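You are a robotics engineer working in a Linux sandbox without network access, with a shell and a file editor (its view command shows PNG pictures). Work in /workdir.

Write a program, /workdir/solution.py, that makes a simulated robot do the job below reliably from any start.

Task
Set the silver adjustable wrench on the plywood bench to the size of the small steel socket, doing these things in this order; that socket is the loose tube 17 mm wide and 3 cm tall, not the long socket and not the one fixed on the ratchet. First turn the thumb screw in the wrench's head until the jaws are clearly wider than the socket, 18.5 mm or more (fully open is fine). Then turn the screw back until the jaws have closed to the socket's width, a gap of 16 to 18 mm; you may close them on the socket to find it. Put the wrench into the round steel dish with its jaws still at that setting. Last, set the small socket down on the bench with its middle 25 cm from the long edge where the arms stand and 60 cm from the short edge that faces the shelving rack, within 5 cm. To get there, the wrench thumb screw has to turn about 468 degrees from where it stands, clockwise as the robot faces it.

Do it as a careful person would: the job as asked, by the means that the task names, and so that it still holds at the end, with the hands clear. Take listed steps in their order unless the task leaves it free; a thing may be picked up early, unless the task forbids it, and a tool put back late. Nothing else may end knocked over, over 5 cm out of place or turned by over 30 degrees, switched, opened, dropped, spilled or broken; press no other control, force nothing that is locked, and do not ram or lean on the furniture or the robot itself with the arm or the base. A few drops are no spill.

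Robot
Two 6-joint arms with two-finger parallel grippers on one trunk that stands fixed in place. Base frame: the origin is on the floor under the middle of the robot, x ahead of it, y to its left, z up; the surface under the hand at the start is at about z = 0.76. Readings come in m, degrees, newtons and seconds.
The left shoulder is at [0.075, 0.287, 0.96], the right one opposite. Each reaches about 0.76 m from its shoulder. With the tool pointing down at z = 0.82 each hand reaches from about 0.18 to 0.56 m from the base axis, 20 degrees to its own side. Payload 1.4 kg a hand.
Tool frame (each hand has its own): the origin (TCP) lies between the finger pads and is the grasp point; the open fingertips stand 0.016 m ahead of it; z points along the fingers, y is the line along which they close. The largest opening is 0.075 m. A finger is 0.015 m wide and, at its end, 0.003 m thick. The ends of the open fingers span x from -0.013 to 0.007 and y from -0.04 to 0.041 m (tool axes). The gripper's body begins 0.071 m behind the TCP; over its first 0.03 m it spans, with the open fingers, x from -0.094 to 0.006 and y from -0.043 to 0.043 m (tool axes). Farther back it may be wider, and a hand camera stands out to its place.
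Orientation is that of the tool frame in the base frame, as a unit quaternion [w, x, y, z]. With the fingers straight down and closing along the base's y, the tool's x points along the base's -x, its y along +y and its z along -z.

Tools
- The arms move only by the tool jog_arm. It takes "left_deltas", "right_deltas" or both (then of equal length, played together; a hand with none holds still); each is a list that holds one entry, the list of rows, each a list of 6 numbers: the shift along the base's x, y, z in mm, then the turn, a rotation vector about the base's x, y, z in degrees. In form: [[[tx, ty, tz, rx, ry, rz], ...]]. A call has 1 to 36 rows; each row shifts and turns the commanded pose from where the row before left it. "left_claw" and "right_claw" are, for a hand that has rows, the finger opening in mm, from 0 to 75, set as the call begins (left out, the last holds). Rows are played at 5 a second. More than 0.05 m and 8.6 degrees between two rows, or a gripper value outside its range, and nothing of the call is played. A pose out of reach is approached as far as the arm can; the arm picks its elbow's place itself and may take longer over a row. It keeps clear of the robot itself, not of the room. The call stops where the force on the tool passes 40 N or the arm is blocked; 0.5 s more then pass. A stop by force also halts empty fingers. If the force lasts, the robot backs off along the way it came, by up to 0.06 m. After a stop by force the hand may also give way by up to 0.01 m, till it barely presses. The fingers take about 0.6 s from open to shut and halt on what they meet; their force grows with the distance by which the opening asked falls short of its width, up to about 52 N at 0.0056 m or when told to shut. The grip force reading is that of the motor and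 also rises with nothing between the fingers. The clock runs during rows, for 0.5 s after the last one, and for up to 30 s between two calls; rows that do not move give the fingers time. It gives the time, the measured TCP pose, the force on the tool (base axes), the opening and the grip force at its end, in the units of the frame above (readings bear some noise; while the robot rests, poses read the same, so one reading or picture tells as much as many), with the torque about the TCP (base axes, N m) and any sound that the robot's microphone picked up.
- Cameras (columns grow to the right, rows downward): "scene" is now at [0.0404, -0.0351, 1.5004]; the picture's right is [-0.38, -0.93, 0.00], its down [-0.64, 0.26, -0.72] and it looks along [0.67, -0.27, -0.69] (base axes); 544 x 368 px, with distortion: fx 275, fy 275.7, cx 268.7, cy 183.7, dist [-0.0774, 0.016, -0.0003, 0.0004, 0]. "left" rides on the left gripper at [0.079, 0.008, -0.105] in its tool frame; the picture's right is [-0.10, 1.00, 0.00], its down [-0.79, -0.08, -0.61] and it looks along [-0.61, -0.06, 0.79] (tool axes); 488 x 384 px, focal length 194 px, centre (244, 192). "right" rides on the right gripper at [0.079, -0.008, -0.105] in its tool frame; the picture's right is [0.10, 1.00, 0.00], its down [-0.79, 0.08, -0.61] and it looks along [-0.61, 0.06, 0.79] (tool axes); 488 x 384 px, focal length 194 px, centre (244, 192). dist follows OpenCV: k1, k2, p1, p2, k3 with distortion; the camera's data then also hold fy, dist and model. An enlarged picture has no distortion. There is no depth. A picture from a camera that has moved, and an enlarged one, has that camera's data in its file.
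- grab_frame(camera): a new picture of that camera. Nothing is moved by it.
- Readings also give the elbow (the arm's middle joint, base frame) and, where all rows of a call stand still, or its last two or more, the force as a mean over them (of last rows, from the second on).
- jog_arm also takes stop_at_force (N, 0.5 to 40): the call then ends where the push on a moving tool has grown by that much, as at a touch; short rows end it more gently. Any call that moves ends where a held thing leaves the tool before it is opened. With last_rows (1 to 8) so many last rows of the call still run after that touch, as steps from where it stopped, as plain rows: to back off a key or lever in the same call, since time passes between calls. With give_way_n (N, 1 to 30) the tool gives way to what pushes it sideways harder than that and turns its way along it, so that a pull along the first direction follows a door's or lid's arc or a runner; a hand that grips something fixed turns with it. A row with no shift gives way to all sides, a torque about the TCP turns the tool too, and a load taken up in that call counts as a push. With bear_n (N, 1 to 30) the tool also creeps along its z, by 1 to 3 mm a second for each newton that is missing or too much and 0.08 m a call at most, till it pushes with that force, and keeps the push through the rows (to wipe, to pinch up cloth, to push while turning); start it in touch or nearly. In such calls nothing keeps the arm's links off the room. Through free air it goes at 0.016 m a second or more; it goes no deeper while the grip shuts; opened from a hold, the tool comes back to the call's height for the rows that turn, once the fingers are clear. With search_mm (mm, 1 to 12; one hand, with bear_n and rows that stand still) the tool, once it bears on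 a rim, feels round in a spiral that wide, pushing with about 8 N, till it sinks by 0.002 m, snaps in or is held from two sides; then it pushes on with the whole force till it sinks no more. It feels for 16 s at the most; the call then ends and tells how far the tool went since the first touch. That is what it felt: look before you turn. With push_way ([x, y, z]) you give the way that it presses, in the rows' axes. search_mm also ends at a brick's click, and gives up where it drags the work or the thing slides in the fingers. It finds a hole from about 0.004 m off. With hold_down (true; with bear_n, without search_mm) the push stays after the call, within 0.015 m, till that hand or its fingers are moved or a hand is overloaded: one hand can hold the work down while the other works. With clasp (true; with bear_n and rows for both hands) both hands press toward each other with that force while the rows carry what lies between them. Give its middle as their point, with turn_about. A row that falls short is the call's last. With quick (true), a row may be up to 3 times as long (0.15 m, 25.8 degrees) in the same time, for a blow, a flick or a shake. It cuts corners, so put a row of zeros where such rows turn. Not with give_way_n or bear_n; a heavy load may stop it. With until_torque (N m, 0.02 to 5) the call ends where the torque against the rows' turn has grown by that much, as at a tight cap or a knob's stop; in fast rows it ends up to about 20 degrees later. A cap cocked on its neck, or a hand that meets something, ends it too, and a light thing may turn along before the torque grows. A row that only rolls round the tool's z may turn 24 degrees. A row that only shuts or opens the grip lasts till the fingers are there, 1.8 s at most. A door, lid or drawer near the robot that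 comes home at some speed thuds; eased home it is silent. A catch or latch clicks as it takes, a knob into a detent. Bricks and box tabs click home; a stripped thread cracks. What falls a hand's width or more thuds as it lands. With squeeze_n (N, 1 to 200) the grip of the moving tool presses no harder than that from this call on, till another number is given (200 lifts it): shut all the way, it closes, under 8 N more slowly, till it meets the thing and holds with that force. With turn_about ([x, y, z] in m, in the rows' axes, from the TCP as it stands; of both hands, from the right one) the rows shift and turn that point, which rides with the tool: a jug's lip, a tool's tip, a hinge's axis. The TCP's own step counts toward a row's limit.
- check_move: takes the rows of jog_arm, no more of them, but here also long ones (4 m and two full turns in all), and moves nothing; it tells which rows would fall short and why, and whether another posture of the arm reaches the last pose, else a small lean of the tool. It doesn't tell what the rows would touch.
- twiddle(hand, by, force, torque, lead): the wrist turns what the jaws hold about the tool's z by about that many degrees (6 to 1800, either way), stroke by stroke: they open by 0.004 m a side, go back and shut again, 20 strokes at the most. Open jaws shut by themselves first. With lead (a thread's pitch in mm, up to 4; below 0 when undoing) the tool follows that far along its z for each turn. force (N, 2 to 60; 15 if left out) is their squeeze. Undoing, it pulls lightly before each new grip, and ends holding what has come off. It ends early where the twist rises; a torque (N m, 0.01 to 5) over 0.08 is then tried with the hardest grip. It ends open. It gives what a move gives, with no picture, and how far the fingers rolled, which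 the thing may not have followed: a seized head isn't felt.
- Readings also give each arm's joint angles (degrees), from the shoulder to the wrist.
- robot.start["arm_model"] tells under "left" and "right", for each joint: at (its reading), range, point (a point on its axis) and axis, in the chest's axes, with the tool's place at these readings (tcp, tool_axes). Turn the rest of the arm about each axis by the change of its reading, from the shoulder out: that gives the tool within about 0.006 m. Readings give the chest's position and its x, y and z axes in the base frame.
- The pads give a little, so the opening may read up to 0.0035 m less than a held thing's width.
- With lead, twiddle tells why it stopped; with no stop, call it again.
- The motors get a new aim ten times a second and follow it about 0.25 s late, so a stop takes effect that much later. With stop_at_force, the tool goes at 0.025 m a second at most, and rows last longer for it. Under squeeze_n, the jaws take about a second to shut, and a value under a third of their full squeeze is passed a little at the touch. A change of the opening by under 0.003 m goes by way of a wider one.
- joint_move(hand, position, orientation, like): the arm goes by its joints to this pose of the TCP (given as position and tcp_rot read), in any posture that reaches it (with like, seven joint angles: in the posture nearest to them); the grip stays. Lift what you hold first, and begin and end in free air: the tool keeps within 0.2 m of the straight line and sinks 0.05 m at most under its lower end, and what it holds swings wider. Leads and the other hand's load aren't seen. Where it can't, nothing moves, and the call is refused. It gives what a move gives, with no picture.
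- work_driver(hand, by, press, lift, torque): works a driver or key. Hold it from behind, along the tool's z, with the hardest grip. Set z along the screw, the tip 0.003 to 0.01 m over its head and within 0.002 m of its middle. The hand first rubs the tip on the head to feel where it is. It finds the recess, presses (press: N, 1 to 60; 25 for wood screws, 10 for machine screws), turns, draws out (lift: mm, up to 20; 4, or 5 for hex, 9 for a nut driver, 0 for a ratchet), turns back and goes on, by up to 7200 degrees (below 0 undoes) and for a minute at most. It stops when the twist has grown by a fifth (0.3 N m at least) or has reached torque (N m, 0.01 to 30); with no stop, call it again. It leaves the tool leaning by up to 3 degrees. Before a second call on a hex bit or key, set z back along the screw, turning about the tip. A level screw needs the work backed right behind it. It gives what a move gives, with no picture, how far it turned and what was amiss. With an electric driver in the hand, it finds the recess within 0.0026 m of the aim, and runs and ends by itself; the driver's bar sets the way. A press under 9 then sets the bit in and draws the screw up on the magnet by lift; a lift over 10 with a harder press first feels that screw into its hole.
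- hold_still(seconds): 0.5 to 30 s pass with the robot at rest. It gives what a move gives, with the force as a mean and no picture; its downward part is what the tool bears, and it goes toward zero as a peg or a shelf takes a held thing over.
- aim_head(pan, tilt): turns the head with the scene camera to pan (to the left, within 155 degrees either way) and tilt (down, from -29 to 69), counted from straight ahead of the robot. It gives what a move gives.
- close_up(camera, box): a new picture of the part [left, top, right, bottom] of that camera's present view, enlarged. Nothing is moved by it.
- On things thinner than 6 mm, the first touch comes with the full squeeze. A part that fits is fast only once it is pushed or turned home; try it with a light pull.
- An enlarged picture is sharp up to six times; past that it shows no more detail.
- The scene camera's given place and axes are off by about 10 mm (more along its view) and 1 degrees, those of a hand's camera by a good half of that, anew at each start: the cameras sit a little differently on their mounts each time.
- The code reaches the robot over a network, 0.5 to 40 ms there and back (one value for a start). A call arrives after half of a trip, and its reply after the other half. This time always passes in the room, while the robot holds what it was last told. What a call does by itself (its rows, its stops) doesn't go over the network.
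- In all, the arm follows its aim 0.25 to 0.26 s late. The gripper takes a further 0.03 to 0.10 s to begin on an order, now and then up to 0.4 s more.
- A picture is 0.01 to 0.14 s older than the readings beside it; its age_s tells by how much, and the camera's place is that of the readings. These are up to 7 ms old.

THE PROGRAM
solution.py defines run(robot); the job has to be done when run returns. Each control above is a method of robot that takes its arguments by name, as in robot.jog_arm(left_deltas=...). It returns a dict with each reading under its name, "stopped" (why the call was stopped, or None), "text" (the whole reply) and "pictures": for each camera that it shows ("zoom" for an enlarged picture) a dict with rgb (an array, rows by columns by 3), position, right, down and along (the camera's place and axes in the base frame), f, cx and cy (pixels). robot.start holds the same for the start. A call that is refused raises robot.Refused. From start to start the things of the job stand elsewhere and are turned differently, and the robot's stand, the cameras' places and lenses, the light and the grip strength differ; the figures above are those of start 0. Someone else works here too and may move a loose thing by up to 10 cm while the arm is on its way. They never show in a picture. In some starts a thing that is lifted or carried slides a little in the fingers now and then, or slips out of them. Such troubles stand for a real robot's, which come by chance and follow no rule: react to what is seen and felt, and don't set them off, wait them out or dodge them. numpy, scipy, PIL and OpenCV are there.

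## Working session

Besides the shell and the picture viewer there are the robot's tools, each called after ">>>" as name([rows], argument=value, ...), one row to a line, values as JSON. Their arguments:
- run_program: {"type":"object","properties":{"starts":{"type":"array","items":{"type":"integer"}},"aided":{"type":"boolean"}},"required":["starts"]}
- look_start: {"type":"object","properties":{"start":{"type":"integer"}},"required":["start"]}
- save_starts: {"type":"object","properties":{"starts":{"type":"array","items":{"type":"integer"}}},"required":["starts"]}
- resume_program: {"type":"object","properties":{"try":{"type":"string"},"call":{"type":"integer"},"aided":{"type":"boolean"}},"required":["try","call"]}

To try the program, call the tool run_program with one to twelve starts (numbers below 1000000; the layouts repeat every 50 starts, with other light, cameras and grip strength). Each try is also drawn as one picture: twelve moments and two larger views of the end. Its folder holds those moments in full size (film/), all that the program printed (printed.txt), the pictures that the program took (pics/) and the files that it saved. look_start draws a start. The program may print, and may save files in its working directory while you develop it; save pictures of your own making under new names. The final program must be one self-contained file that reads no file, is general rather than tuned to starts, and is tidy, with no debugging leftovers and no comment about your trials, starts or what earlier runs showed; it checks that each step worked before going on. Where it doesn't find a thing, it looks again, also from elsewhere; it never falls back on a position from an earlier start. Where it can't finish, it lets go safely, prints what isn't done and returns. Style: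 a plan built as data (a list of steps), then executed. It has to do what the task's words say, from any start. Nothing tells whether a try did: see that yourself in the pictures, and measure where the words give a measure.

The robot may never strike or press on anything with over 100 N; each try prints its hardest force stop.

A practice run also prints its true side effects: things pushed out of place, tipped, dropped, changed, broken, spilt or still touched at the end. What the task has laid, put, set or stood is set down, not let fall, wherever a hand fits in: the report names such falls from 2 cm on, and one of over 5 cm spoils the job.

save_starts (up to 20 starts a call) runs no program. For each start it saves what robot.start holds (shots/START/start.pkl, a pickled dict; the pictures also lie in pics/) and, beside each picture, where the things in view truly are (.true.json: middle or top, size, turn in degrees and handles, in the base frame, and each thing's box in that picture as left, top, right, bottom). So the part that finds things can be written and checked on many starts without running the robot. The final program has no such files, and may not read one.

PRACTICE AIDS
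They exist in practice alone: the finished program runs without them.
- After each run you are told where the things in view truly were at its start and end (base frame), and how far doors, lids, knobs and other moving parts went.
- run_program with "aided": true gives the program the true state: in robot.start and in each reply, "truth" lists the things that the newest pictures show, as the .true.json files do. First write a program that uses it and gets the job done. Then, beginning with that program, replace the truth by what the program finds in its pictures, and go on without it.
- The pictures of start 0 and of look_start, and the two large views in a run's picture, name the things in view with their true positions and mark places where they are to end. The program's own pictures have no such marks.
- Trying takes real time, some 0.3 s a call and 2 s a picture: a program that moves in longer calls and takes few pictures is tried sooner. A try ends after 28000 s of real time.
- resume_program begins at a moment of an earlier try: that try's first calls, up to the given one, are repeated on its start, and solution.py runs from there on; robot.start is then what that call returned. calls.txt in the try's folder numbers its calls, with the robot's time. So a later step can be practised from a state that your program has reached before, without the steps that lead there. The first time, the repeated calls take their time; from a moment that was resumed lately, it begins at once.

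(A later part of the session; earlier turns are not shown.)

>>> run_program(starts=[801,825,804,805,820,807,811,816,823,835,844,847])

```text
start 801: the program ran to its end; ended at 358 s after 318 calls; force stops 0; side effects: none; picture: runs/036_start801/film.png
truly, at the start (base frame, m): adjustable wrench middle [0.425, 0.044, 0.765], turned -17.0 degrees; steel parts dish middle [0.593, -0.191, 0.781], turned 61.0 degrees; small 7/16 inch socket middle [0.546, -0.075, 0.774], turned 24.0 degrees; plywood bench top top [0.559, 0.078, 0.76], turned -45.0 degrees
truly, at the end (base frame, m): adjustable wrench middle [0.614, -0.183, 0.794], turned -160.0 degrees; steel parts dish middle [0.593, -0.191, 0.781], turned 61.0 degrees; small 7/16 inch socket middle [0.456, 0.195, 0.774], turned -6.0 degrees; plywood bench top top [0.559, 0.078, 0.76], turned -45.0 degrees; short 5/8 inch socket middle [0.484, 0.636, 0.802], turned -45.0 degrees; deep 9/16 inch socket middle [0.53, 0.603, 0.792], turned -33.0 degrees; ratchet wrench middle [0.49, 0.706, 0.771], turned 85.0 degrees
truly, parts that move: wrench thumb screw turns from 0 (shut) to 2276 (open) degrees: 1657.1 at the start, 1657.1 to 2162.7 on the way, 1839.7 at the end; wrench sliding jaw slides from 0 (shut) to 22 (open) mm: 15.7 at the start, 15.6 to 20.4 on the way, 17.4 at the end; pipe repair clamp sprung half turns from 0 (shut) to 60 (open) degrees: 16.4 at the start, 16.4 to 16.4 on the way, 16.4 at the end
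Done.

start 825: the program ran to its end; ended at 314 s after 275 calls; force stops 0; side effects: none; picture: runs/036_start825/film.png
truly, at the start (base frame, m): adjustable wrench middle [0.36, 0.044, 0.765], turned -65.0 degrees; steel parts dish middle [0.427, -0.269, 0.781], turned 85.0 degrees; small 7/16 inch socket middle [0.391, -0.155, 0.774], turned -143.0 degrees; plywood bench top top [0.45, 0.01, 0.76], turned -90.0 degrees; wrench sliding jaw middle [0.395, -0.003, 0.766], slid to 0.0157 (shut 0.0, open 0.022)
truly, at the end (base frame, m): wrench thumb screw middle [0.406, -0.272, 0.785], turned to 1805.9 degrees (shut 0.0, open 2276.0); adjustable wrench middle [0.444, -0.271, 0.793], turned 179.0 degrees; steel parts dish middle [0.427, -0.269, 0.781], turned 85.0 degrees; small 7/16 inch socket middle [0.468, 0.173, 0.774], turned -68.0 degrees; plywood bench top top [0.45, 0.01, 0.76], turned -90.0 degrees; wrench sliding jaw middle [0.388, -0.283, 0.781], slid to 0.0171 (shut 0.0, open 0.022)
truly, parts that move: wrench sliding jaw slides from 0 (shut) to 22 (open) mm: 15.7 at the start, 15.6 to 20.1 on the way, 17.1 at the end; wrench thumb screw turns from 0 (shut) to 2276 (open) degrees: 1657.1 at the start, 1656.9 to 2130.5 on the way, 1805.9 at the end; hose connector release collar slides from 0 (shut) to 4 (open) mm: -0 at the start, -0 to -0 on the way, -0 at the end; pipe repair clamp sprung half turns from 0 (shut) to 60 (open) degrees: 16.4 at the start, 16.4 to 16.4 on the way, 16.4 at the end
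Done.

start 804: the program ran to its end; ended at 297 s after 256 calls; force stops 0; side effects: none; picture: runs/036_start804/film.png
truly, at the start (base frame, m): adjustable wrench middle [0.426, 0.029, 0.765], turned -92.0 degrees; steel parts dish middle [0.48, -0.184, 0.781], turned 29.0 degrees; small 7/16 inch socket middle [0.37, 0.01, 0.774], turned -84.0 degrees; plywood bench top top [0.45, 0.06, 0.76], turned -90.0 degrees; wrench sliding jaw middle [0.435, -0.028, 0.766], slid to 0.0157 (shut 0.0, open 0.022)
truly, at the end (base frame, m): adjustable wrench middle [0.499, -0.183, 0.794], turned 180.0 degrees; steel parts dish middle [0.48, -0.184, 0.781], turned 29.0 degrees; small 7/16 inch socket middle [0.467, 0.218, 0.774], turned -88.0 degrees; plywood bench top top [0.45, 0.06, 0.76], turned -90.0 degrees; spare repair clamp sprung half middle [0.325, -0.881, 0.99], turned to 16.4 degrees (shut 0.0, open 60.0); wrench sliding jaw middle [0.444, -0.196, 0.781], slid to 0.0169 (shut 0.0, open 0.022)
truly, parts that move: wrench sliding jaw slides from 0 (shut) to 22 (open) mm: 15.7 at the start, 15.6 to 20 on the way, 16.9 at the end; wrench thumb screw turns from 0 (shut) to 2276 (open) degrees: 1657.1 at the start, 1656.8 to 2117.6 on the way, 1785.8 at the end; hose connector release collar slides from 0 (shut) to 4 (open) mm: -0 at the start, -0 to -0 on the way, -0 at the end; red supply valve lever turns from 0 (shut) to 90 (open) degrees: 0 at the start, 0 to 0 on the way, 0 at the end; ratchet square drive turns from 0 (shut) to 360 (open) degrees: -0 at the start, -0 to -0 on the way, -0 at the end; pipe repair clamp sprung half turns from 0 (shut) to 60 (open) degrees: 16.4 at the start, 16.4 to 16.4 on the way, 16.4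 at the end; spare repair clamp sprung half turns from 0 (shut) to 60 (open) degrees: 16.4 at the start, 16.4 to 16.4 on the way, 16.4 at the end
Done.

start 805: the program ran to its end; ended at 348 s after 315 calls; force stops 0; side effects: none; picture: runs/036_start805/film.png
truly, at the start (base frame, m): adjustable wrench middle [0.622, 0.029, 0.765], turned -72.0 degrees; steel parts dish middle [0.451, -0.19, 0.781], turned -45.0 degrees; small 7/16 inch socket middle [0.51, -0.021, 0.774], turned -61.0 degrees; plywood bench top top [0.55, 0.06, 0.76], turned -90.0 degrees
truly, at the end (base frame, m): adjustable wrench middle [0.471, -0.188, 0.794], turned 179.0 degrees; steel parts dish middle [0.451, -0.19, 0.781], turned -45.0 degrees; small 7/16 inch socket middle [0.573, 0.207, 0.774], turned -33.0 degrees; plywood bench top top [0.55, 0.06, 0.76], turned -90.0 degrees; wrench sliding jaw middle [0.416, -0.2, 0.781], slid to 0.0171 (shut 0.0, open 0.022)
truly, parts that move: wrench thumb screw turns from 0 (shut) to 2276 (open) degrees: 1657.1 at the start, 1645.7 to 2121.9 on the way, 1810.9 at the end; wrench sliding jaw slides from 0 (shut) to 22 (open) mm: 15.7 at the start, 15.5 to 20 on the way, 17.1 at the end; hose connector release collar slides from 0 (shut) to 4 (open) mm: -0 at the start, -0 to -0 on the way, -0 at the end; ratchet square drive turns from 0 (shut) to 360 (open) degrees: -0 at the start, -0 to -0 on the way, -0 at the end; pipe repair clamp sprung half turns from 0 (shut) to 60 (open) degrees: 16.4 at the start, 16.4 to 16.4 on the way, 16.4 at the end
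Done.

start 820: the program ran to its end; ended at 314 s after 266 calls; force stops 0; side effects: none; picture: runs/036_start820/film.png
truly, at the start (base frame, m): adjustable wrench middle [0.408, 0.163, 0.765], turned -109.0 degrees; steel parts dish middle [0.588, -0.061, 0.781], turned 104.0 degrees; small 7/16 inch socket middle [0.547, 0.057, 0.774], turned 132.0 degrees; plywood bench top top [0.55, 0.06, 0.76], turned -90.0 degrees; wrench sliding jaw middle [0.4, 0.106, 0.766], slid to 0.0157 (shut 0.0, open 0.022)
truly, at the end (base frame, m): adjustable wrench middle [0.611, -0.053, 0.794], turned -158.0 degrees; steel parts dish middle [0.588, -0.061, 0.781], turned 104.0 degrees; small 7/16 inch socket middle [0.564, 0.219, 0.774], turned 134.0 degrees; plywood bench top top [0.55, 0.06, 0.76], turned -90.0 degrees
truly, parts that move: wrench sliding jaw slides from 0 (shut) to 22 (open) mm: 15.7 at the start, 15.6 to 20.1 on the way, 16.6 at the end; wrench thumb screw turns from 0 (shut) to 2276 (open) degrees: 1657.1 at the start, 1657 to 2122.9 on the way, 1754.7 at the end; hose connector release collar slides from 0 (shut) to 4 (open) mm: -0 at the start, -0 to -0 on the way, -0 at the end; red supply valve lever turns from 0 (shut) to 90 (open) degrees: 0 at the start, 0 to 0 on the way, 0 at the end; pipe repair clamp sprung half turns from 0 (shut) to 60 (open) degrees: 16.4 at the start, 16.4 to 16.4 on the way, 16.4 at the end
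Done.

start 807: the program ran to its end; ended at 330 s after 293 calls; force stops 0; side effects: none; picture: runs/036_start807/film.png
truly, at the start (base frame, m): adjustable wrench middle [0.475, 0.031, 0.765], turned -98.0 degrees; steel parts dish middle [0.438, -0.16, 0.781], turned -157.0 degrees; small 7/16 inch socket middle [0.312, -0.021, 0.774], turned -128.0 degrees; plywood bench top top [0.5, 0.06, 0.76], turned -90.0 degrees; wrench sliding jaw middle [0.479, -0.027, 0.766], slid to 0.0157 (shut 0.0, open 0.022)
truly, at the end (base frame, m): adjustable wrench middle [0.461, -0.161, 0.794], turned 179.0 degrees; steel parts dish middle [0.438, -0.16, 0.781], turned -157.0 degrees; small 7/16 inch socket middle [0.511, 0.219, 0.774], turned -70.0 degrees; plywood bench top top [0.5, 0.06, 0.76], turned -90.0 degrees
truly, parts that move: wrench sliding jaw slides from 0 (shut) to 22 (open) mm: 15.7 at the start, 15.7 to 20.2 on the way, 17.2 at the end; wrench thumb screw turns from 0 (shut) to 2276 (open) degrees: 1657.1 at the start, 1657.1 to 2134.1 on the way, 1817.9 at the end; hose connector release collar slides from 0 (shut) to 4 (open) mm: -0 at the start, -0 to -0 on the way, -0 at the end; pipe repair clamp sprung half turns from 0 (shut) to 60 (open) degrees: 16.4 at the start, 16.4 to 16.4 on the way, 16.4 at the end
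Done.

start 811: the program ran to its end; ended at 272 s after 241 calls; force stops 0; side effects: none; picture: runs/036_start811/film.png
truly, at the start (base frame, m): adjustable wrench middle [0.459, 0.155, 0.765], turned -126.0 degrees; steel parts dish middle [0.425, -0.161, 0.781], turned 44.0 degrees; small 7/16 inch socket middle [0.366, -0.015, 0.774], turned -47.0 degrees; plywood bench top top [0.5, 0.06, 0.76], turned -90.0 degrees; wrench sliding jaw middle [0.436, 0.102, 0.766], slid to 0.0157 (shut 0.0, open 0.022)
truly, at the end (base frame, m): adjustable wrench middle [0.439, -0.182, 0.795], turned 137.0 degrees; steel parts dish middle [0.425, -0.161, 0.781], turned 44.0 degrees; small 7/16 inch socket middle [0.513, 0.216, 0.774], turned -4.0 degrees; plywood bench top top [0.5, 0.06, 0.76], turned -90.0 degrees; wrench sliding jaw middle [0.39, -0.155, 0.781], slid to 0.0176 (shut 0.0, open 0.022)
truly, parts that move: wrench sliding jaw slides from 0 (shut) to 22 (open) mm: 15.7 at the start, 15.7 to 20.4 on the way, 17.6 at the end; wrench thumb screw turns from 0 (shut) to 2276 (open) degrees: 1657.1 at the start, 1657.1 to 2164.6 on the way, 1859.1 at the end
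Done.

start 816: the program ran to its end; ended at 318 s after 284 calls; force stops 0; side effects: none; picture: runs/036_start816/film.png
truly, at the start (base frame, m): adjustable wrench middle [0.476, 0.131, 0.765], turned -147.0 degrees; steel parts dish middle [0.565, -0.128, 0.781], turned 93.0 degrees; small 7/16 inch socket middle [0.483, 0.014, 0.774], turned 79.0 degrees; plywood bench top top [0.5, 0.06, 0.76], turned -90.0 degrees; wrench sliding jaw middle [0.435, 0.09, 0.766], slid to 0.0157 (shut 0.0, open 0.022)
truly, at the end (base frame, m): adjustable wrench middle [0.592, -0.123, 0.795], turned -165.0 degrees; steel parts dish middle [0.565, -0.128, 0.781], turned 93.0 degrees; small 7/16 inch socket middle [0.514, 0.215, 0.774], turned 110.0 degrees; plywood bench top top [0.5, 0.06, 0.76], turned -90.0 degrees
truly, parts that move: wrench sliding jaw slides from 0 (shut) to 22 (open) mm: 15.7 at the start, 15.6 to 20 on the way, 17 at the end; wrench thumb screw turns from 0 (shut) to 2276 (open) degrees: 1657.1 at the start, 1657.1 to 2118.9 on the way, 1804.4 at the end; hose connector release collar slides from 0 (shut) to 4 (open) mm: -0 at the start, -0 to -0 on the way, -0 at the end; red supply valve lever turns from 0 (shut) to 90 (open) degrees: 0 at the start, 0 to 0 on the way, 0 at the end; ratchet square drive turns from 0 (shut) to 360 (open) degrees: -0 at the start, -0 to -0 on the way, -0 at the end
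Done.

start 823: the program ran to its end; ended at 308 s after 261 calls; force stops 0; side effects: none; picture: runs/036_start823/film.png
truly, at the start (base frame, m): wrench thumb screw middle [0.29, 0.014, 0.765], turned to 1657.1 degrees (shut 0.0, open 2276.0); adjustable wrench middle [0.294, 0.052, 0.765], turned -97.0 degrees; steel parts dish middle [0.502, -0.151, 0.781], turned -39.0 degrees; small 7/16 inch socket middle [0.346, -0.099, 0.774], turned 109.0 degrees; plywood bench top top [0.5, -0.04, 0.76], turned -90.0 degrees; wrench sliding jaw middle [0.299, -0.006, 0.766], slid to 0.0157 (shut 0.0, open 0.022)
truly, at the end (base frame, m): wrench thumb screw middle [0.478, -0.218, 0.785], turned to 1815.3 degrees (shut 0.0, open 2276.0); adjustable wrench middle [0.516, -0.218, 0.794], turned 180.0 degrees; steel parts dish middle [0.491, -0.215, 0.781], turned -38.0 degrees; small 7/16 inch socket middle [0.515, 0.123, 0.774], turned 140.0 degrees; plywood bench top top [0.5, -0.04, 0.76], turned -90.0 degrees; wrench sliding jaw middle [0.461, -0.23, 0.781], slid to 0.0171 (shut 0.0, open 0.022)
truly, parts that move: wrench thumb screw turns from 0 (shut) to 2276 (open) degrees: 1657.1 at the start, 1657 to 2110.3 on the way, 1815.3 at the end; wrench sliding jaw slides from 0 (shut) to 22 (open) mm: 15.7 at the start, 15.6 to 19.9 on the way, 17.1 at the end; hose connector release collar slides from 0 (shut) to 4 (open) mm: -0 at the start, -0 to -0 on the way, -0 at the end; red supply valve lever turns from 0 (shut) to 90 (open) degrees: 0 at the start, 0 to 0 on the way, 0 at the end; ratchet square drive turns from 0 (shut) to 360 (open) degrees: -0 at the start, -0 to -0 on the way, -0 at the end; pipe repair clamp sprung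 half turns from 0 (shut) to 60 (open) degrees: 16.4 at the start, 16.4 to 16.4 on the way, 16.4 at the end
Done.

start 835: the program ran to its end; ended at 318 s after 278 calls; force stops 0; side effects: none; picture: runs/036_start835/film.png
truly, at the start (base frame, m): wrench thumb screw middle [0.373, 0.066, 0.765], turned to 1657.1 degrees (shut 0.0, open 2276.0); adjustable wrench middle [0.412, 0.073, 0.765], turned -173.0 degrees; steel parts dish middle [0.447, -0.204, 0.781], turned -60.0 degrees; small 7/16 inch socket middle [0.368, -0.019, 0.774], turned -93.0 degrees; plywood bench top top [0.55, 0.06, 0.76], turned -90.0 degrees; wrench sliding jaw middle [0.357, 0.054, 0.766], slid to 0.0157 (shut 0.0, open 0.022)
truly, at the end (base frame, m): wrench thumb screw middle [0.433, -0.209, 0.785], turned to 1787.3 degrees (shut 0.0, open 2276.0); adjustable wrench middle [0.471, -0.206, 0.794], turned -178.0 degrees; steel parts dish middle [0.447, -0.204, 0.781], turned -60.0 degrees; small 7/16 inch socket middle [0.566, 0.212, 0.774], turned -92.0 degrees; plywood bench top top [0.55, 0.06, 0.76], turned -90.0 degrees; wrench sliding jaw middle [0.417, -0.221, 0.781], slid to 0.0169 (shut 0.0, open 0.022)
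truly, parts that move: wrench thumb screw turns from 0 (shut) to 2276 (open) degrees: 1657.1 at the start, 1657.1 to 2090.9 on the way, 1787.3 at the end; wrench sliding jaw slides from 0 (shut) to 22 (open) mm: 15.7 at the start, 15.6 to 19.7 on the way, 16.9 at the end; ratchet square drive turns from 0 (shut) to 360 (open) degrees: -0 at the start, -0 to -0 on the way, -0 at the end
Done.

start 844: the program ran to its end; ended at 304 s after 267 calls; force stops 0; side effects: none; picture: runs/036_start844/film.png
truly, at the start (base frame, m): wrench thumb screw middle [0.343, 0.046, 0.765], turned to 1657.1 degrees (shut 0.0, open 2276.0); adjustable wrench middle [0.343, 0.085, 0.765], turned -92.0 degrees; steel parts dish middle [0.371, -0.203, 0.781], turned 123.0 degrees; small 7/16 inch socket middle [0.448, -0.051, 0.774], turned 4.0 degrees; plywood bench top top [0.5, 0.01, 0.76], turned -90.0 degrees; wrench sliding jaw middle [0.353, 0.028, 0.766], slid to 0.0157 (shut 0.0, open 0.022)
truly, at the end (base frame, m): wrench thumb screw middle [0.352, -0.208, 0.785], turned to 1785.9 degrees (shut 0.0, open 2276.0); adjustable wrench middle [0.39, -0.207, 0.794], turned 180.0 degrees; steel parts dish middle [0.371, -0.203, 0.781], turned 123.0 degrees; small 7/16 inch socket middle [0.511, 0.16, 0.774], turned 78.0 degrees; plywood bench top top [0.5, 0.01, 0.76], turned -90.0 degrees; wrench sliding jaw middle [0.335, -0.219, 0.781], slid to 0.0169 (shut 0.0, open 0.022)
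truly, parts that move: wrench thumb screw turns from 0 (shut) to 2276 (open) degrees: 1657.1 at the start, 1657.1 to 2091.7 on the way, 1785.9 at the end; wrench sliding jaw slides from 0 (shut) to 22 (open) mm: 15.7 at the start, 15.6 to 19.8 on the way, 16.9 at the end; ratchet square drive turns from 0 (shut) to 360 (open) degrees: -0 at the start, -0 to -0 on the way, -0 at the end
Done.

start 847: the program ran to its end; ended at 309 s after 272 calls; force stops 0; side effects: none; picture: runs/036_start847/film.png
truly, at the start (base frame, m): adjustable wrench middle [0.473, 0.121, 0.765], turned -74.0 degrees; steel parts dish middle [0.572, -0.112, 0.781], turned -104.0 degrees; small 7/16 inch socket middle [0.378, -0.016, 0.774], turned 83.0 degrees; plywood bench top top [0.5, 0.01, 0.76], turned -90.0 degrees
truly, at the end (base frame, m): wrench thumb screw middle [0.558, -0.12, 0.785], turned to 1802.0 degrees (shut 0.0, open 2276.0); adjustable wrench middle [0.595, -0.109, 0.794], turned -165.0 degrees; steel parts dish middle [0.572, -0.112, 0.781], turned -104.0 degrees; small 7/16 inch socket middle [0.515, 0.166, 0.774], turned 156.0 degrees; plywood bench top top [0.5, 0.01, 0.76], turned -90.0 degrees
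truly, parts that move: wrench thumb screw turns from 0 (shut) to 2276 (open) degrees: 1657.1 at the start, 1657 to 2149.6 on the way, 1802 at the end; wrench sliding jaw slides from 0 (shut) to 22 (open) mm: 15.7 at the start, 15.6 to 20.3 on the way, 17 at the end; hose connector release collar slides from 0 (shut) to 4 (open) mm: -0 at the start, -0 to -0 on the way, -0 at the end; red supply valve lever turns from 0 (shut) to 90 (open) degrees: 0 at the start, 0 to 0 on the way, 0 at the end
Done.
```

```bash
cd /workdir; sed -n 420,800p solution.py
```

```text
    @property
    def pose(self):
        pose = frame(self.reading[self.side + "_position"])
        pose[:3, :3] = Rotation.from_quat(np.roll(self.reading[self.side + "_tcp_rot"], -1)).as_matrix()
        return pose

    @property
    def opening(self):
        return self.reading[self.side + "_opening"]

    def joints_for(self, poses):
        """Joint angles for one or many tool poses; out of reach, the elbow comes out straight."""
        flat = poses.reshape(-1, 4, 4)
        wrist = flat[:, :3, 3] - flat[:, :3, :3] @ WRIST_TO_TCP - self.base
        swing = np.arctan2(wrist[:, 1], wrist[:, 0])
        hand = Rotation.from_matrix(flat[:, :3, :3] @ frame(pitch=-90)[:3, :3])
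        dip, side, roll = (Rotation.from_rotvec(np.outer(-swing, [0, 0, 1])) * hand).as_euler("YZX").T
        out = np.hypot(wrist[:, 0], wrist[:, 1]) - SHOULDER_OUT - HAND_LINK * np.cos(dip)
        up = wrist[:, 2] + HAND_LINK * np.sin(dip)
        bend = np.arccos(np.clip((out ** 2 + up ** 2 - UPPER_ARM ** 2 - FOREARM ** 2)
                                 / (2 * UPPER_ARM * FOREARM), -1, 1))
        shoulder = np.arctan2(out, up) - np.arctan2(np.sin(bend), UPPER_ARM / FOREARM + np.cos(bend))
        elbow = bend + np.radians(ELBOW_KINK)
        joints = np.stack([swing, shoulder, elbow, dip - shoulder - elbow + np.pi / 2, side, roll], 1)
        return np.degrees(joints).reshape(*poses.shape[:-2], 6)

    def pose_at(self, joints):
        swing, shoulder, elbow, wrist, side, roll = joints
        return (frame(self.base, swing) @ frame((SHOULDER_OUT, 0, 0), pitch=shoulder - 90)
                @ frame((UPPER_ARM, 0, 0), pitch=elbow - ELBOW_KINK)
                @ frame((FOREARM, 0, 0), pitch=wrist + ELBOW_KINK)
                @ frame((HAND_LINK, 0, 0), side, roll=roll) @ frame(pitch=90) @ frame(WRIST_TO_TCP))

    def ease(self, poses):
        """From 1, with all joints at ease, to below 0 where a pose is out of reach."""
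        joints = self.joints_for(poses)
        return np.minimum((np.minimum(joints - JOINT_LOW, JOINT_HIGH - joints) / JOINT_EASE).min(-1), 1)

    def drawn_in(self, pose):
        """That pose, moved toward the shoulder as far as it takes to keep the elbow bent."""
        inward = (self.base - pose[:3, 3]) * [1, 1, 0]
        poses = np.array([frame(part * inward) @ pose for part in np.arange(0, 0.15, 0.01)])
        return poses[(self.joints_for(poses)[:, 2] > JOINT_LOW[2] + 3).argmax()]

    def play(self, poses, opening=None):
        """Aim the tool at these poses in turn."""
        self.parked = False
        claw = {} if opening is None else {self.side + "_claw": opening / MM}
        for first in range(0, len(poses), 36):
            rows = []
            for pose in poses[first:first + 36]:
                shift = (pose[:3, 3] - self.aim[:3, 3]) / MM
                rows.append(np.r_[shift, turn_between(self.aim, pose)].tolist())
                self.aim = pose
            self.reading = self.robot.jog_arm(**{self.side + "_deltas": [rows]}, **claw)
            if self.reading["stopped"]:
                self.aim = self.pose
                raise Setback(f"the {self.side} arm stopped: {self.reading['stopped']}")

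    def set_fingers(self, opening):
        self.play([self.aim] * 5, opening)

    def glide(self, *targets, step=0.015):
        """Move in straight lines, by step a row at most."""
        poses = [self.aim]
        for target in targets:
            start = poses[-1]
            shift, turn = target[:3, 3] - start[:3, 3], turn_between(start, target)
            count = int(max(np.linalg.norm(shift) / step, np.linalg.norm(turn) / 6)) + 1
            for part in np.arange(1, count + 1) / count:
                pose = frame(start[:3, 3] + part * shift)
                pose[:3, :3] = Rotation.from_rotvec(part * turn, degrees=True).as_matrix() @ start[:3, :3]
                poses.append(pose)
        self.play(poses[1:])

    def arc(self, start, end, step):
        """A path on which the joints turn evenly, no lower than a straight one, gentle at its ends."""
        first, last = self.joints_for(start), self.joints_for(end)

        def path(count):
            poses = [start]
            for part in 0.5 - 0.5 * np.cos(np.linspace(0, np.pi, count + 1)[1:-1]):
                poses.append(self.pose_at(first + part * (last - first)))
                poses[-1][2, 3] = start[2, 3] + part * (end[2, 3] - start[2, 3])
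            return poses + [end]

        coarse = path(12)
        fastest = max(max(np.linalg.norm((b - a)[:3, 3]) / step, np.linalg.norm(turn_between(a, b)) / 7)
                      for a, b in zip(coarse, coarse[1:]))
        return path(int(12 * fastest) + 2)[1:]

    def travel(self, target, opening=None):
        self.play(self.arc(self.aim, target, 0.04), opening)

    def settle(self, target, slack):
        """Shift the aim until the tool reads within slack (tool axes) of the target's place."""
        for _ in range(6):
            miss = (target[:3, 3] - self.pose[:3, 3]) @ target[:3, :3]
            if (abs(miss) < slack).all():
                return
            behind = self.aim[:3, 3] - self.pose[:3, 3]
            if np.linalg.norm(np.minimum(behind, [1, 1, 0])) > 0.022:    # hanging below the aim is just sag
                raise Setback(f"something holds the {self.side} hand back")
            miss[abs(miss) < 0.6 * slack] = 0
            self.glide(frame(target[:3, :3] @ miss) @ self.aim)

    def reach(self, target, slack=3 * MM):
        if self.ease(target) < 0:
            raise Setback(f"the place is out of the {self.side} arm's reach")
        self.glide(target, step=0.01)
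        self.settle(target, slack)

    def come_down(self, target):
        """Come to the target from above, allowing for how far the tool has been trailing."""
        aim = frame(self.lag) @ target
        if np.linalg.norm(turn_between(self.aim, aim)) < 4:
            aim[:3, :3] = self.aim[:3, :3]
        above = raised(aim, 0.02)
        self.glide(raised(self.aim, above[2, 3] - self.aim[2, 3]), above, aim, step=0.008)
        self.lag += (target[:3, 3] - self.pose[:3, 3]) / 2

    def touch_down(self):
        """Lower the hand until it, or what it holds, bears lightly on what is under it."""
        for _ in range(25):
            before = self.pose[2, 3]
            self.glide(raised(self.aim, -4 * MM))
            height = self.pose[2, 3]
            if before - height < 1.2 * MM and height - self.aim[2, 3] > 9 * MM:
                return
        raise Setback("nothing was felt under the hand")

    def park(self):
        """Rise clear of the things and go aside, out of the scene camera's view."""
        if not self.parked:
            self.glide(self.drawn_in(raised(self.aim, max(0, BENCH_Z + 0.105 - self.aim[2, 3]))))
            side = np.sign(self.base[1])
            self.travel(frame((0.17, 0.47 * side, 1.0), 55 * side, 180))
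            self.parked = True

    def view(self, points):
        """An enlarged picture that holds these points, and the tool's pose when it was taken."""
        self.resting_view.camera = self.pose @ self.mount
        box = self.resting_view.box_around(points)
        view = View(self.robot.close_up(camera=self.side, box=box)["pictures"]["zoom"])
        tool = view.camera @ np.linalg.inv(self.stated_mount)
        view.camera = tool @ self.mount
        return view, tool

    def sight_fingers(self):
        """Correct the camera's place by where it sees the fingers; tells whether it saw them."""
        edges = transform(self.pose, finger_outline(self.opening)[:, 0])
        offset = locate_fingers(*self.view(np.r_[edges + 0.012, edges - 0.012]), self.opening)
        if offset is not None:
            self.mount = np.linalg.inv(offset) @ self.mount
        return offset is not None


# ---------------------------------------------------------------- choosing holds and places

LOOK_HEIGHT = 0.07
Obstacle = namedtuple("Obstacle", "centre radius top")
# One carry by one arm to the pose end. Take is the hold, spun round a round thing to meet the hand.
Leg = namedtuple("Leg", "arm take hold end")


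def tip_down(along, yaw, pitch, lean=0):
    """A tool pose whose fingertips stand with their lowest corner on the floor of the frame."""
    corner = 7 * MM * abs(np.sin(np.radians(pitch))) + OPEN / 3 * abs(np.sin(np.radians(lean)))
    return (frame((along, 0, corner), yaw, roll=lean) @ frame(pitch=180 - pitch)
            @ np.linalg.inv(FINGERTIP))


# Tool poses in the thing's frame, each with a cost for how awkward it is.
HOLDS = {
    "wrench": [(HANDLE @ tip_down(along, yaw, pitch, lean),
                (along - 0.032) / 0.015 + (pitch / 20) ** 2 + abs(lean) / 3)
               for along in (0.032, 0.046, 0.060, 0.076) for yaw in (0, 180)
               for pitch in (-10, 0, 10, 20, 29, 36) for lean in (-10, 0, 10)],
    "socket": [(tip_down(0.012 * np.sin(np.radians(pitch)) - 3 * MM, 0, pitch), (pitch / 20) ** 2)
               for pitch in (0, 10, 20, 28, 35)],
}
HOLDS["fallen socket"] = HOLDS["socket"]
GRIP_WIDTH = {"wrench": 14.5 * MM, "socket": 2 * SOCKET_RADIUS, "fallen socket": 2 * SOCKET_RADIUS}
# Turns that leave a thing the same.
SPINS = {name: np.array([frame(yaw=yaw) for yaw in range(0, 360, step)])
         for name, step in (("wrench", 360), ("socket", 15), ("fallen socket", 180))}
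# The shut fingertip on the screw's crest, its y along the stroke that closes the jaws.
ON_SCREW = SCREW_CREST @ frame(pitch=183) @ np.linalg.inv(FINGERTIP)
# The wrench is longer than the dish is wide: its head goes to the floor, its tail over the rim.
IN_DISH = frame((-0.050, 0, DISH_FLOOR), pitch=-16) @ frame((0.036, 0, 0)) @ np.linalg.inv(HANDLE)


def in_dish(poses):
    return poses[..., 2, 3] > BENCH_Z + DISH_FLOOR


def obstacles(things, *left_out):
    """Upright cylinders round the things."""
    found = []
    for name, pose in things.items():
        if name in left_out:
            continue
        if name == "wrench":
            spine = transform(pose @ HANDLE, [(along, 0, 0.011) for along in np.arange(-0.015, 0.11, 0.03)])
            found += [Obstacle(point[:2], 0.02, point[2]) for point in spine]
        else:
            rim = SHAPES[name].outline[0]
            found.append(Obstacle(pose[:2, 3], np.hypot(*rim[:2]), BENCH_Z + rim[2]))
    return found


def room(poses, points, around):
    """For each pose, the least distance from these points of it to the obstacles."""
    points = transform(poses, points)
    least = np.ones(points.shape[:-2])
    for centre, radius, top in around:
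        aside = np.hypot(points[..., 0] - centre[0], points[..., 1] - centre[1]) - radius
        least = np.minimum(least, np.maximum(aside, points[..., 2] - top).min(-1))
    return least


def footprint(name):
    return pieces(SHAPES[name].outline, 0.01)[:, 0] * [1, 1, 0]


def shortage(have, least, plenty):
    """A cost: nothing where there is plenty, infinite under the least that will do."""
    return np.where(have < least, np.inf, 4 * np.clip((plenty - have) / (plenty - least), 0, 1) ** 2)


def strain(arm, tools, around):
    """The cost of bringing the open hand down to each of these poses."""
    ease = np.min([arm.ease(poses) for poses in (tools, raised(tools, 0.04), backed(tools, LOOK_HEIGHT))], 0)
    pitch = np.degrees(np.arcsin(np.clip(-tools[..., 2, 0], -1, 1)))
    cost = shortage(ease, 0, 1) + shortage(np.minimum(38 - pitch, pitch + 27), 0, 15) / 2
    possible = np.isfinite(cost)
    cost[possible] += shortage(room(tools[possible], hand_points(OPEN), around), 0.006, 0.035)
    return cost


def crowding(name, poses, things, bench):
    """The cost of laying a thing on the bench at each of these poses."""
    from_edge = transform(np.linalg.inv(bench) @ poses, footprint(name))[..., 0].min(-1)
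    return (shortage(room(poses, footprint(name), obstacles(things, name)), 0.025, 0.07)
            + shortage(from_edge, 0.03, 0.07))


def first_leg(name, goals, goal_costs, things, bench, arms, failed, held=None):
    """The best way to take a thing to one of the goals, or to a place from which that is possible.

    Takes like those of the failed legs cost more. With held, a leg whose hold has been taken
    already, only the place is chosen anew.
    """
    holds, hold_costs = (np.array(column) for column in zip(*HOLDS[name]))
    takes = SPINS[name][:, None] @ holds
    take_costs = hold_costs + sum(3 * (abs(takes - leg.take).max((-1, -2)) < 0.25) for leg in failed)
    relays = np.array([frame((x, y, BENCH_Z), yaw) for x in np.arange(0.30, 0.52, 0.05)
                       for y in np.arange(-0.15, 0.16, 0.06)
                       for yaw in (range(0, 360, 30) if SHAPES[name].turns else [0])])
    relay_costs = crowding(name, relays, things, bench)
    ends = np.r_[goals, relays[np.isfinite(relay_costs)]]
    end_costs = np.r_[goal_costs, relay_costs[np.isfinite(relay_costs)]]
    around = obstacles(things, name)

    def put_costs(arm):
        """By end, spin and hold."""
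        tools = ends[:, None, None] @ SPINS[name][:, None] @ holds
        return np.where(in_dish(ends)[:, None, None], strain(arm, tools, obstacles(things, name, "dish")),
                        strain(arm, tools, around))

    puts = [put_costs(arm) for arm in arms]
    onward = np.full(len(ends), 100.0)
    for put in (put.min(1) for put in puts):
        finish = (put[:len(goals)] + goal_costs[:, None]).min(0) + hold_costs
        onward = np.minimum(onward, 6 + (put + finish).min(1))
    onward[:len(goals)] = 0
    best, leg = np.inf if held else 100.0, None
    for arm, put in zip(arms, puts):
        if held:
            take = np.where((holds == held.hold).all((1, 2)) & (arm is held.arm), 0, np.inf)[None]
        else:
            take = strain(arm, things[name] @ takes, around) + take_costs
        total = put + take.min(0) + (end_costs + onward)[:, None, None]
        end, spin, hold = np.unravel_index(total.argmin(), total.shape)
        if total.min() < best:
            best = total.min()
            leg = Leg(arm, takes[take[:, hold].argmin(), hold], holds[hold], ends[end] @ SPINS[name][spin])
    if leg is None:
        raise Setback(f"neither arm has a way to move the {name}")
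    return leg


def work_places(arm):
    """Poses of the wrench in which a stroke over the screw needs only the arm's swing."""
    inward = -np.sign(arm.base[1])
    return np.array([frame((*arm.base[:2], BENCH_Z), inward * swing) @ frame((out, 0, 0))
                     for swing in range(-10, 66, 5) for out in (0.37, 0.40, 0.43)])


def suits_stroking(arm, wrench, around):
    """Whether the wrench lies about as in a work place of this arm, with room round it."""
    outward = transform(np.linalg.inv(level(wrench)), arm.base)[:2] * -1
    return (0.33 < np.linalg.norm(outward) < 0.455 and abs(bearing(outward)) < 17
            and room(wrench, footprint("wrench"), around) > 0.022
            and room(wrench @ ON_SCREW, hand_points(SHUT), around) > 0.015)


# ---------------------------------------------------------------- the job

HEAD_POSES = ((0, 58), (-14, 54), (14, 62))
SPOTS = [(x, y) for x in (0.36, 0.47, 0.60) for y in (-0.45, -0.26, -0.07, 0.12, 0.31)]
HOVER = 4.5 * MM            # the fingertip waits this far above the screw's crest
PRESS = 7.5 * MM            # and is then aimed this far below it
OPENING, CLOSING = -1, 1    # the way along the wrench's y in which a stroke goes
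STROKE_START = {OPENING: 0.0, CLOSING: 0.3 * MM}
STROKE_END = {OPENING: 4.0 * MM, CLOSING: 5.0 * MM}


def over_crest(tool, wrench):
    """Where the fingertip is, seen from the crest of the thumb screw."""
    return (np.linalg.inv(wrench @ SCREW_CREST) @ tool @ FINGERTIP)[:3, 3]


def grips(arm, name):
    return abs(arm.opening - GRIP_WIDTH[name]) < 4.5 * MM


class Job:
    def __init__(self, robot):
        self.robot = robot
        self.arms = [Arm(robot, "left"), Arm(robot, "right")]
        self.scene = self.bench = None
        self.scene_error = np.eye(4)
        self.things = {}            # poses by name, as last seen
        self.socket = "socket"      # which of SOCKETS it is at present
        self.failed_legs = []
        self.work_begun = []        # where the wrench lay each time that work on its screw began
        self.wrench_taken = self.wrench_stowed = False
        self.setting = None         # the arm that is at the screw, and the wrench's pose for it

    # ------------------------------------------------------------ looking

    def calibrate(self):
        """Find where each hand camera sits, from its picture of the fingers."""
        for arm in self.arms:
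            for shift in ((0, 0, 0), (0.05, 0.05, -0.05), (0.03, -0.1, 0), (-0.05, 0.05, 0.03)):
                arm.glide(frame(shift) @ arm.aim)
                arm.set_fingers(0.06)
                if arm.sight_fingers():
                    break
            else:
                raise Setback(f"the {arm.side} camera does not show its fingers")

    def find_bench(self, head_poses=HEAD_POSES):
        """Find the bench's edges. Its top is level and of known height, which trues the camera."""
        self.park()
        for pan, tilt in head_poses:
            self.robot.aim_head(pan=pan, tilt=tilt)
            self.scene = View(self.robot.grab_frame(camera="scene")["pictures"]["scene"])
            bench = locate_bench(self.scene)
            if bench is not None:
                about_camera = frame(self.scene.camera[:3, 3])
                upright = frame()
                upright[:3, :3] = level(bench)[:3, :3] @ bench[:3, :3].T
                upright = about_camera @ upright @ np.linalg.inv(about_camera)
                self.scene_error = raised(upright, BENCH_Z - (upright @ bench)[2, 3])
                self.bench = self.scene_error @ bench
                return
        raise Setback("the bench's edges were not found")

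    def survey(self):
        """Find the things with the scene camera, turning the head if some stay hidden."""
        self.park()
        for turn in range(len(HEAD_POSES)):
            if turn or self.scene is None:
                self.find_bench(HEAD_POSES[turn:])
            missing = self.scan()
            if not missing:
                return
        raise Setback(f"the {missing} was not found")
```

```bash
cd /workdir; sed -n 800,1183p solution.py
```

```text
    def scan(self):
        """Find the things in the scene camera's present view; tells what is missing."""
        views = {}
        if not self.find("dish", views):
            return "dish"
        dish = self.things["dish"]
        self.wrench_stowed = self.wrench_taken and detail_in_dish(self.enlarge(dish, 0.1), dish) > 0.01
        if not self.wrench_stowed and not self.find("wrench", views, "dish"):
            return "wrench"
        return None if any(self.find(name, views, "dish", "wrench") for name in SOCKETS) else "socket"

    def find(self, name, views, *others):
        """Look where a thing last was, then all over the bench's front, leaving the others out."""
        last = self.things[name][:2, 3] if name in self.things else np.mean(SPOTS, 0)
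        for spot in sorted(SPOTS, key=lambda spot: np.linalg.norm(spot - last) - 0.1 * (spot in views)):
            near = frame((*spot, BENCH_Z))
            if spot not in views:
                views[spot] = self.enlarge(near, 0.21)
            view = views[spot]
            for other in others:
                view.hide(transform(self.things[other], SHAPES[other].outline), 6 * MM)
            seen = locate(view, name, near, 0.28, height_doubt=1 * MM, proof=STRICT)
            if seen and name == "socket":
                fallen = locate(view, "fallen socket", seen.pose, 0.03, height_doubt=1 * MM)
                if fallen and fallen.share > seen.share:
                    name, seen = "fallen socket", fallen
            if seen:
                self.note(name, seen.pose)
                return True
        return False

    def enlarge(self, near, radius):
        """A close-up by the scene camera, without the floor and the things at the bench's back."""
        box = self.scene.box_around(transform(near, circle(radius, 0)))
        view = View(self.robot.close_up(camera="scene", box=box)["pictures"]["zoom"], self.scene_error)
        view.hide_beyond(self.bench, 0.54)
        return view

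    def note(self, name, pose):
        """Remember where on the bench a thing is."""
        pose = frame((*pose[:2, 3], BENCH_Z), bearing(pose[:3, 0]))
        if name == "dish" and self.wrench_stowed:
            self.things["wrench"] = frame(pose[:3, 3] - self.things[name][:3, 3]) @ self.things["wrench"]
        if name in SOCKETS:
            self.things.pop(self.socket, None)
            self.socket = name
        self.things[name] = pose

    def hand_view(self, arm, points):
        """A close-up by the hand camera that holds these points, without the hand and the floor."""
        view, tool = arm.view(points)
        view.hide_hand(tool, arm.opening)
        view.hide_beyond(self.bench, BENCH_DEPTH)
        return view

    def glance(self, arm, name, near, reach, without=(), **options):
        """Find a thing near where it is expected, with the hand camera; None if it isn't there."""
        view = self.hand_view(arm, transform(near, widened(SHAPES[name].outline, reach + 5 * MM)))
        for other in without:
            view.hide(transform(self.things[other], np.r_[footprint(other), SHAPES[other].outline]), 5 * MM)
        return locate(view, name, near, reach, 15, **options)

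    def look(self, arm, name, near, reach):
        """The thing's pose; if a glance doesn't show it, look wider and from farther back."""
        heights = np.array([0, -6, 8, 16] if name == "wrench" else [0]) * MM    # an outstretched arm sags
        for margin, step_back in ((reach, 0), (reach + 0.025, 0), (reach + 0.025, 0.025)):
            if step_back:
                arm.glide(backed(arm.aim, step_back))
            seen = self.glance(arm, name, near, margin, heights=heights)
            if seen:
                return seen.pose
        self.scene = None       # the scene camera may be at fault, so the next survey trues it anew
        raise Setback(f"the {name} is not where it was")

    def approach(self, arm, name, hold, opening):
        """Come near a thing in two stages, finding it anew at each; gives its pose."""
        pose = self.things[name]
        self.park(but=arm)
        arm.travel(backed(pose @ hold, LOOK_HEIGHT), opening)
        seen = self.look(arm, name, pose, 0.03)
        self.agree_with_hand(frame((*(seen[:2, 3] - pose[:2, 3]), 0)))
        arm.reach(backed(seen @ hold, 0.028 if name == "wrench" else 0.04))
        return self.look(arm, name, seen, 0.012)

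    def agree_with_hand(self, shift):
        """Shift all that the scene camera has seen to where the hand camera finds it."""
        self.scene_error, self.bench = shift @ self.scene_error, shift @ self.bench
        self.things = {name: shift @ pose for name, pose in self.things.items()}

    def look_round(self, arm, name, hold):
        """See what stands near the loaded hand; gives the names of the things seen."""
        under = frame((*arm.pose[:2, 3], BENCH_Z))
        view = self.hand_view(arm, transform(under, circle(0.15, 0.03)))
        load = WRENCH_BODY[WRENCH_BODY[:, 1] > 0.02] if name == "wrench" else SHAPES[name].outline
        view.hide(transform(arm.pose @ np.linalg.inv(hold), load), 6 * MM)
        names = []
        for other, proof in (("dish", FAIR), (self.socket, STRICT)):
            seen = other != name and locate(view, other, under, 0.16, proof=proof)
            if seen:
                self.note(other, seen.pose)
                names.append(other)
        return names

    # ------------------------------------------------------------ moving things

    def park(self, but=None):
        for arm in self.arms:
            if arm is not but:
                arm.park()

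    def straddle(self, arm, name, hold):
        """Stand the open fingers on the bench, one on each side of the thing.

        A standing socket would shoot out of a grip that is off its middle, so that is checked.
        From so low, the shadow under the dish looks like a socket's rim; it is left out.
        """
        tool = self.approach(arm, name, hold, OPEN) @ hold
        for _ in range(4):
            arm.reach(raised(tool, 0.015))
            arm.glide(raised(arm.aim, -8 * MM))
            arm.touch_down()
            if name != "socket":
                return tool
            between = level(arm.pose @ np.linalg.inv(hold))
            seen = self.glance(arm, name, between, 0.025, ["dish"], height_doubt=3 * MM, proof=LENIENT)
            if not seen or apart(seen.pose, between) < 6 * MM:
                return tool
            tool = frame((*(seen.pose - between)[:2, 3], arm.pose[2, 3] - tool[2, 3])) @ tool
            arm.glide(raised(arm.aim, 0.03))
        raise Setback(f"the fingers do not get round the {name}")

    def pick(self, name, leg):
        """Grip a thing. Closing lifts leaning fingers off the bench, so they close in two stages."""
        arm = leg.arm
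        tool = self.straddle(arm, name, leg.take)
        arm.load = name, leg._replace(end=tool @ np.linalg.inv(leg.hold))
        arm.set_fingers(GRIP_WIDTH[name] + 4 * MM)
        arm.touch_down()
        arm.set_fingers(SHUT)
        arm.sag = max(0, arm.pose[2, 3] - BENCH_Z - leg.hold[2, 3])
        self.check_grip(arm, name)

    def check_grip(self, arm, name):
        if not grips(arm, name):
            raise Setback(f"the {name} is not in the fingers")

    def carry(self, name, leg):
        """Take the load over the leg's end, as low as the things on the way allow."""
        arm, end = leg.arm, leg.end @ leg.hold
        points = np.r_[hand_points(OPEN), transform(np.linalg.inv(leg.hold), footprint(name))]
        start = raised(arm.aim, BENCH_Z + leg.hold[2, 3] - arm.aim[2, 3])
        for height in np.arange(0.025, 0.08, 0.01):
            path = arm.arc(raised(start, height), raised(end, height), 0.025)
            if room(np.array(path), points, obstacles(self.things, name)).min() > 0.026:
                break
        lifted = arm.drawn_in(raised(start, height + arm.sag))
        arm.glide(lifted, step=0.01)
        arm.settle(lifted, 6 * MM)
        arm.play(arm.arc(arm.aim, arm.drawn_in(raised(end, height + arm.sag)), 0.025))
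        self.check_grip(arm, name)

    def set_down(self, name, leg):
        arm = leg.arm
        arm.reach(raised(leg.end @ leg.hold, 0.016 + arm.sag))
        arm.touch_down()
        self.check_grip(arm, name)
        self.release(arm)
        self.things[name] = leg.end

    def release(self, arm):
        arm.set_fingers(OPEN)
        arm.load = None
        arm.glide(raised(arm.aim, 0.05), step=0.01)

    def move(self, name, goals):
        """Take a thing to one of goals(), or as far as one hand can."""
        def choose(held=None):
            return first_leg(name, *goals(), self.things, self.bench, self.arms, self.failed_legs, held)

        leg = choose()
        self.failed_legs.append(leg)
        self.pick(name, leg)
        for _ in range(4):
            leg = choose(leg)
            self.carry(name, leg)
            before = dict(self.things)
            in_sight = self.look_round(leg.arm, name, leg.hold)
            if all(apart(before[other], self.things[other]) < 0.02 for other in in_sight):
                break
        if in_dish(leg.end):
            if "dish" not in in_sight:
                raise Setback("the dish is not where it was")
            leg = leg._replace(end=frame(self.things["dish"][:3, 3] - before["dish"][:3, 3]) @ leg.end)
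        self.set_down(name, leg)
        self.failed_legs.clear()

    def let_go(self):
        """Set whatever a hand still holds down where it came from, and take both hands away."""
        self.setting = None
        for arm in self.arms:
            if arm.load and arm.opening > 0.004:
                name, back = arm.load
                if grips(arm, name) and apart(arm.pose, back.end @ back.hold) > 0.02:
                    self.carry(name, back)
                arm.touch_down()
                self.release(arm)
            arm.load = None
        self.park()

    # ------------------------------------------------------------ the thumb screw

    def lay_out_wrench(self):
        """Lay the wrench where an arm can stroke its screw, and hasn't failed twice; gives that arm."""
        def failures(pose, within):
            return sum(apart(pose, place) < within for place in self.work_begun)

        def goals():
            places = [work_places(arm) for arm in self.arms]
            costs = [crowding("wrench", poses, self.things, self.bench) + extra
                     + strain(arm, poses @ ON_SCREW, obstacles(self.things, "wrench"))
                     + [10 * failures(pose, 0.06) for pose in poses]
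                     for arm, poses, extra in zip(self.arms, places, (3, 0))]
            return np.concatenate(places), np.concatenate(costs)

        for _ in range(4):
            self.survey()
            wrench, around = self.things["wrench"], obstacles(self.things, "wrench")
            for arm in self.arms[::-1]:
                if suits_stroking(arm, wrench, around) and failures(wrench, 0.03) < 2:
                    self.work_begun.append(wrench)
                    return arm
            self.move("wrench", goals)
        raise Setback("the wrench could not be laid out for turning")

    def inspect(self, arm, wrench):
        """The wrench's pose and gap, seen from just above the screw."""
        head = np.r_[WRENCH_BODY[WRENCH_BODY[:, 1] < 0.03], transform(HANDLE, [(0.04, 0, 0.008)])]
        for margin in (0.008, 0.02):
            view = self.hand_view(arm, transform(wrench, widened(head, margin)))
            seen = locate(view, "wrench", wrench, margin, 12)
            if seen and seen.gap is not None:
                return seen
        raise Setback("the wrench's jaws are not in sight")

    def feel_for_screw(self):
        """Touch the screw once: the camera judges distance less well than the fingertip does."""
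        arm = self.lay_out_wrench()
        wrench = self.approach(arm, "wrench", ON_SCREW, SHUT)
        arm.reach(raised(wrench @ ON_SCREW, 0.012), np.array([3, 1, 4]) * MM)
        arm.touch_down()
        wrench = self.inspect(arm, wrench).pose
        sight = FINGERTIP[:3, 3] - arm.mount[:3, 3]
        shift = -sight / sight[2] * over_crest(arm.pose, wrench)[2]
        if np.linalg.norm(shift) > 0.012:
            raise Setback("the fingertip did not come down on the screw")
        arm.mount = frame(shift) @ arm.mount
        return arm, frame(arm.pose[:3, :3] @ shift) @ wrench

    def hover(self, arm, wrench):
        """Bring the fingertip just over the screw; gives the wrench as it is seen from there."""
        for _ in range(8):
            arm.come_down(raised(wrench @ ON_SCREW, HOVER))
            seen = self.inspect(arm, wrench)
            wrench = seen.pose
            if (abs(over_crest(arm.pose, wrench) - [0, 0, HOVER]) < np.array([4, 4, 2.7]) * MM).all():
                return seen
        raise Setback("the fingertip does not get over the screw")

    def set_jaws(self, least, most):
        """Roll the screw with the fingertip until the gap lies between least and most."""
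        arm, wrench = self.setting or self.feel_for_screw()
        for _ in range(30):
            wrench, gap, _ = self.hover(arm, wrench)
            self.setting = arm, wrench
            if least <= gap <= most:
                self.note("wrench", wrench)
                return
            if room(wrench, footprint("wrench"), obstacles(self.things, "wrench")) < 0.012:
                raise Setback("the wrench has slid close to another thing")
            self.stroke(arm, wrench, CLOSING if gap > most else OPENING)
        raise Setback("the screw does not follow the fingertip")

    def stroke(self, arm, wrench, way):
        """Set the fingertip lightly on the screw's crest and push it on until it rolls off."""
        def progress():
            return way * over_crest(arm.pose, wrench)[1]

        def push(distance):
            arm.glide(frame(way * distance * wrench[:3, 1]) @ arm.aim, step=2 * MM)

        for _ in range(5):
            if abs(STROKE_START[way] - progress()) < 0.45 * MM:
                break
            push(STROKE_START[way] - progress())
        arm.glide(raised(arm.aim, -over_crest(arm.pose, wrench)[2] - PRESS), step=0.006)
        start, pushed = progress(), 0
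        for distance in np.array([8, 3, 3, 3]) * MM:
            if not -2 * MM < progress() < STROKE_END[way]:
                break
            push(distance)
            pushed += distance
        push(progress() - start - pushed)

    # ------------------------------------------------------------ putting away

    def stow_wrench(self):
        """Move the wrench until the scene camera shows it in the dish."""
        def goals():
            poses = np.array([self.things["dish"] @ frame(yaw=yaw) @ IN_DISH for yaw in range(0, 360, 10)])
            tails = transform(poses @ HANDLE, [(WRENCH_TAIL, 0, 0)])[:, 0, :2]
            from_socket = np.linalg.norm(tails - self.things[self.socket][:2, 3], axis=1)
            return poses, shortage(from_socket, 0.03, 0.13)

        self.setting = None
        for _ in range(4):
            self.survey()
            if self.wrench_stowed:
                return
            self.wrench_taken = True
            self.move("wrench", goals)
        raise Setback("the wrench did not get to the dish")

    def place_socket(self, from_long_edge, from_short_edge):
        """Move the socket until the scene camera shows it that far from the bench's edges."""
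        def spot():
            return self.bench @ frame((from_long_edge, -from_short_edge, 0))

        def goals():
            yaws = range(0, 180, 15) if SHAPES[self.socket].turns else [0]
            return np.array([spot() @ frame(yaw=yaw) for yaw in yaws]), np.zeros(len(yaws))

        for _ in range(5):
            self.survey()
            if apart(self.things[self.socket], spot()) < 0.025:
                return
            self.move(self.socket, goals)
        raise Setback("the socket did not get to its place")


# ---------------------------------------------------------------- the plan

Step = namedtuple("Step", "words action arguments")
PLAN = [
    Step("calibrate the hand cameras", Job.calibrate, ()),
    Step("find the bench", Job.find_bench, ()),
    Step("open the jaws", Job.set_jaws, (0.0197, 0.0225)),
    Step("close the jaws to the socket's width", Job.set_jaws, (0.01655, 0.0172)),
    Step("put the wrench into the dish", Job.stow_wrench, ()),
    Step("set the socket down at its place", Job.place_socket, (0.25, 0.60)),
    Step("take the hands away", Job.park, ()),
]
LET_GO = Step("let go", Job.let_go, ())
ATTEMPTS = 8


def attempt(step, job):
    """Tells whether the step went through."""
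    try:
        step.action(job, *step.arguments)
        return True
    except (Setback, job.robot.Refused) as trouble:
        print(f"Setback while trying to {step.words}: {trouble}")
        return False


def carry_out(step, job):
    """Try a step until it goes through, letting go after each setback; tells whether it did."""
    for _ in range(ATTEMPTS):
        if attempt(step, job):
            return True
        for _ in range(ATTEMPTS):
            if attempt(LET_GO, job):
                break
    return False


def run(robot):
    job = Job(robot)
    for index, step in enumerate(PLAN):
        if not carry_out(step, job):
            print("Not done: " + "; ".join(left.words for left in PLAN[index:]))
            return
    print("Done.")
```

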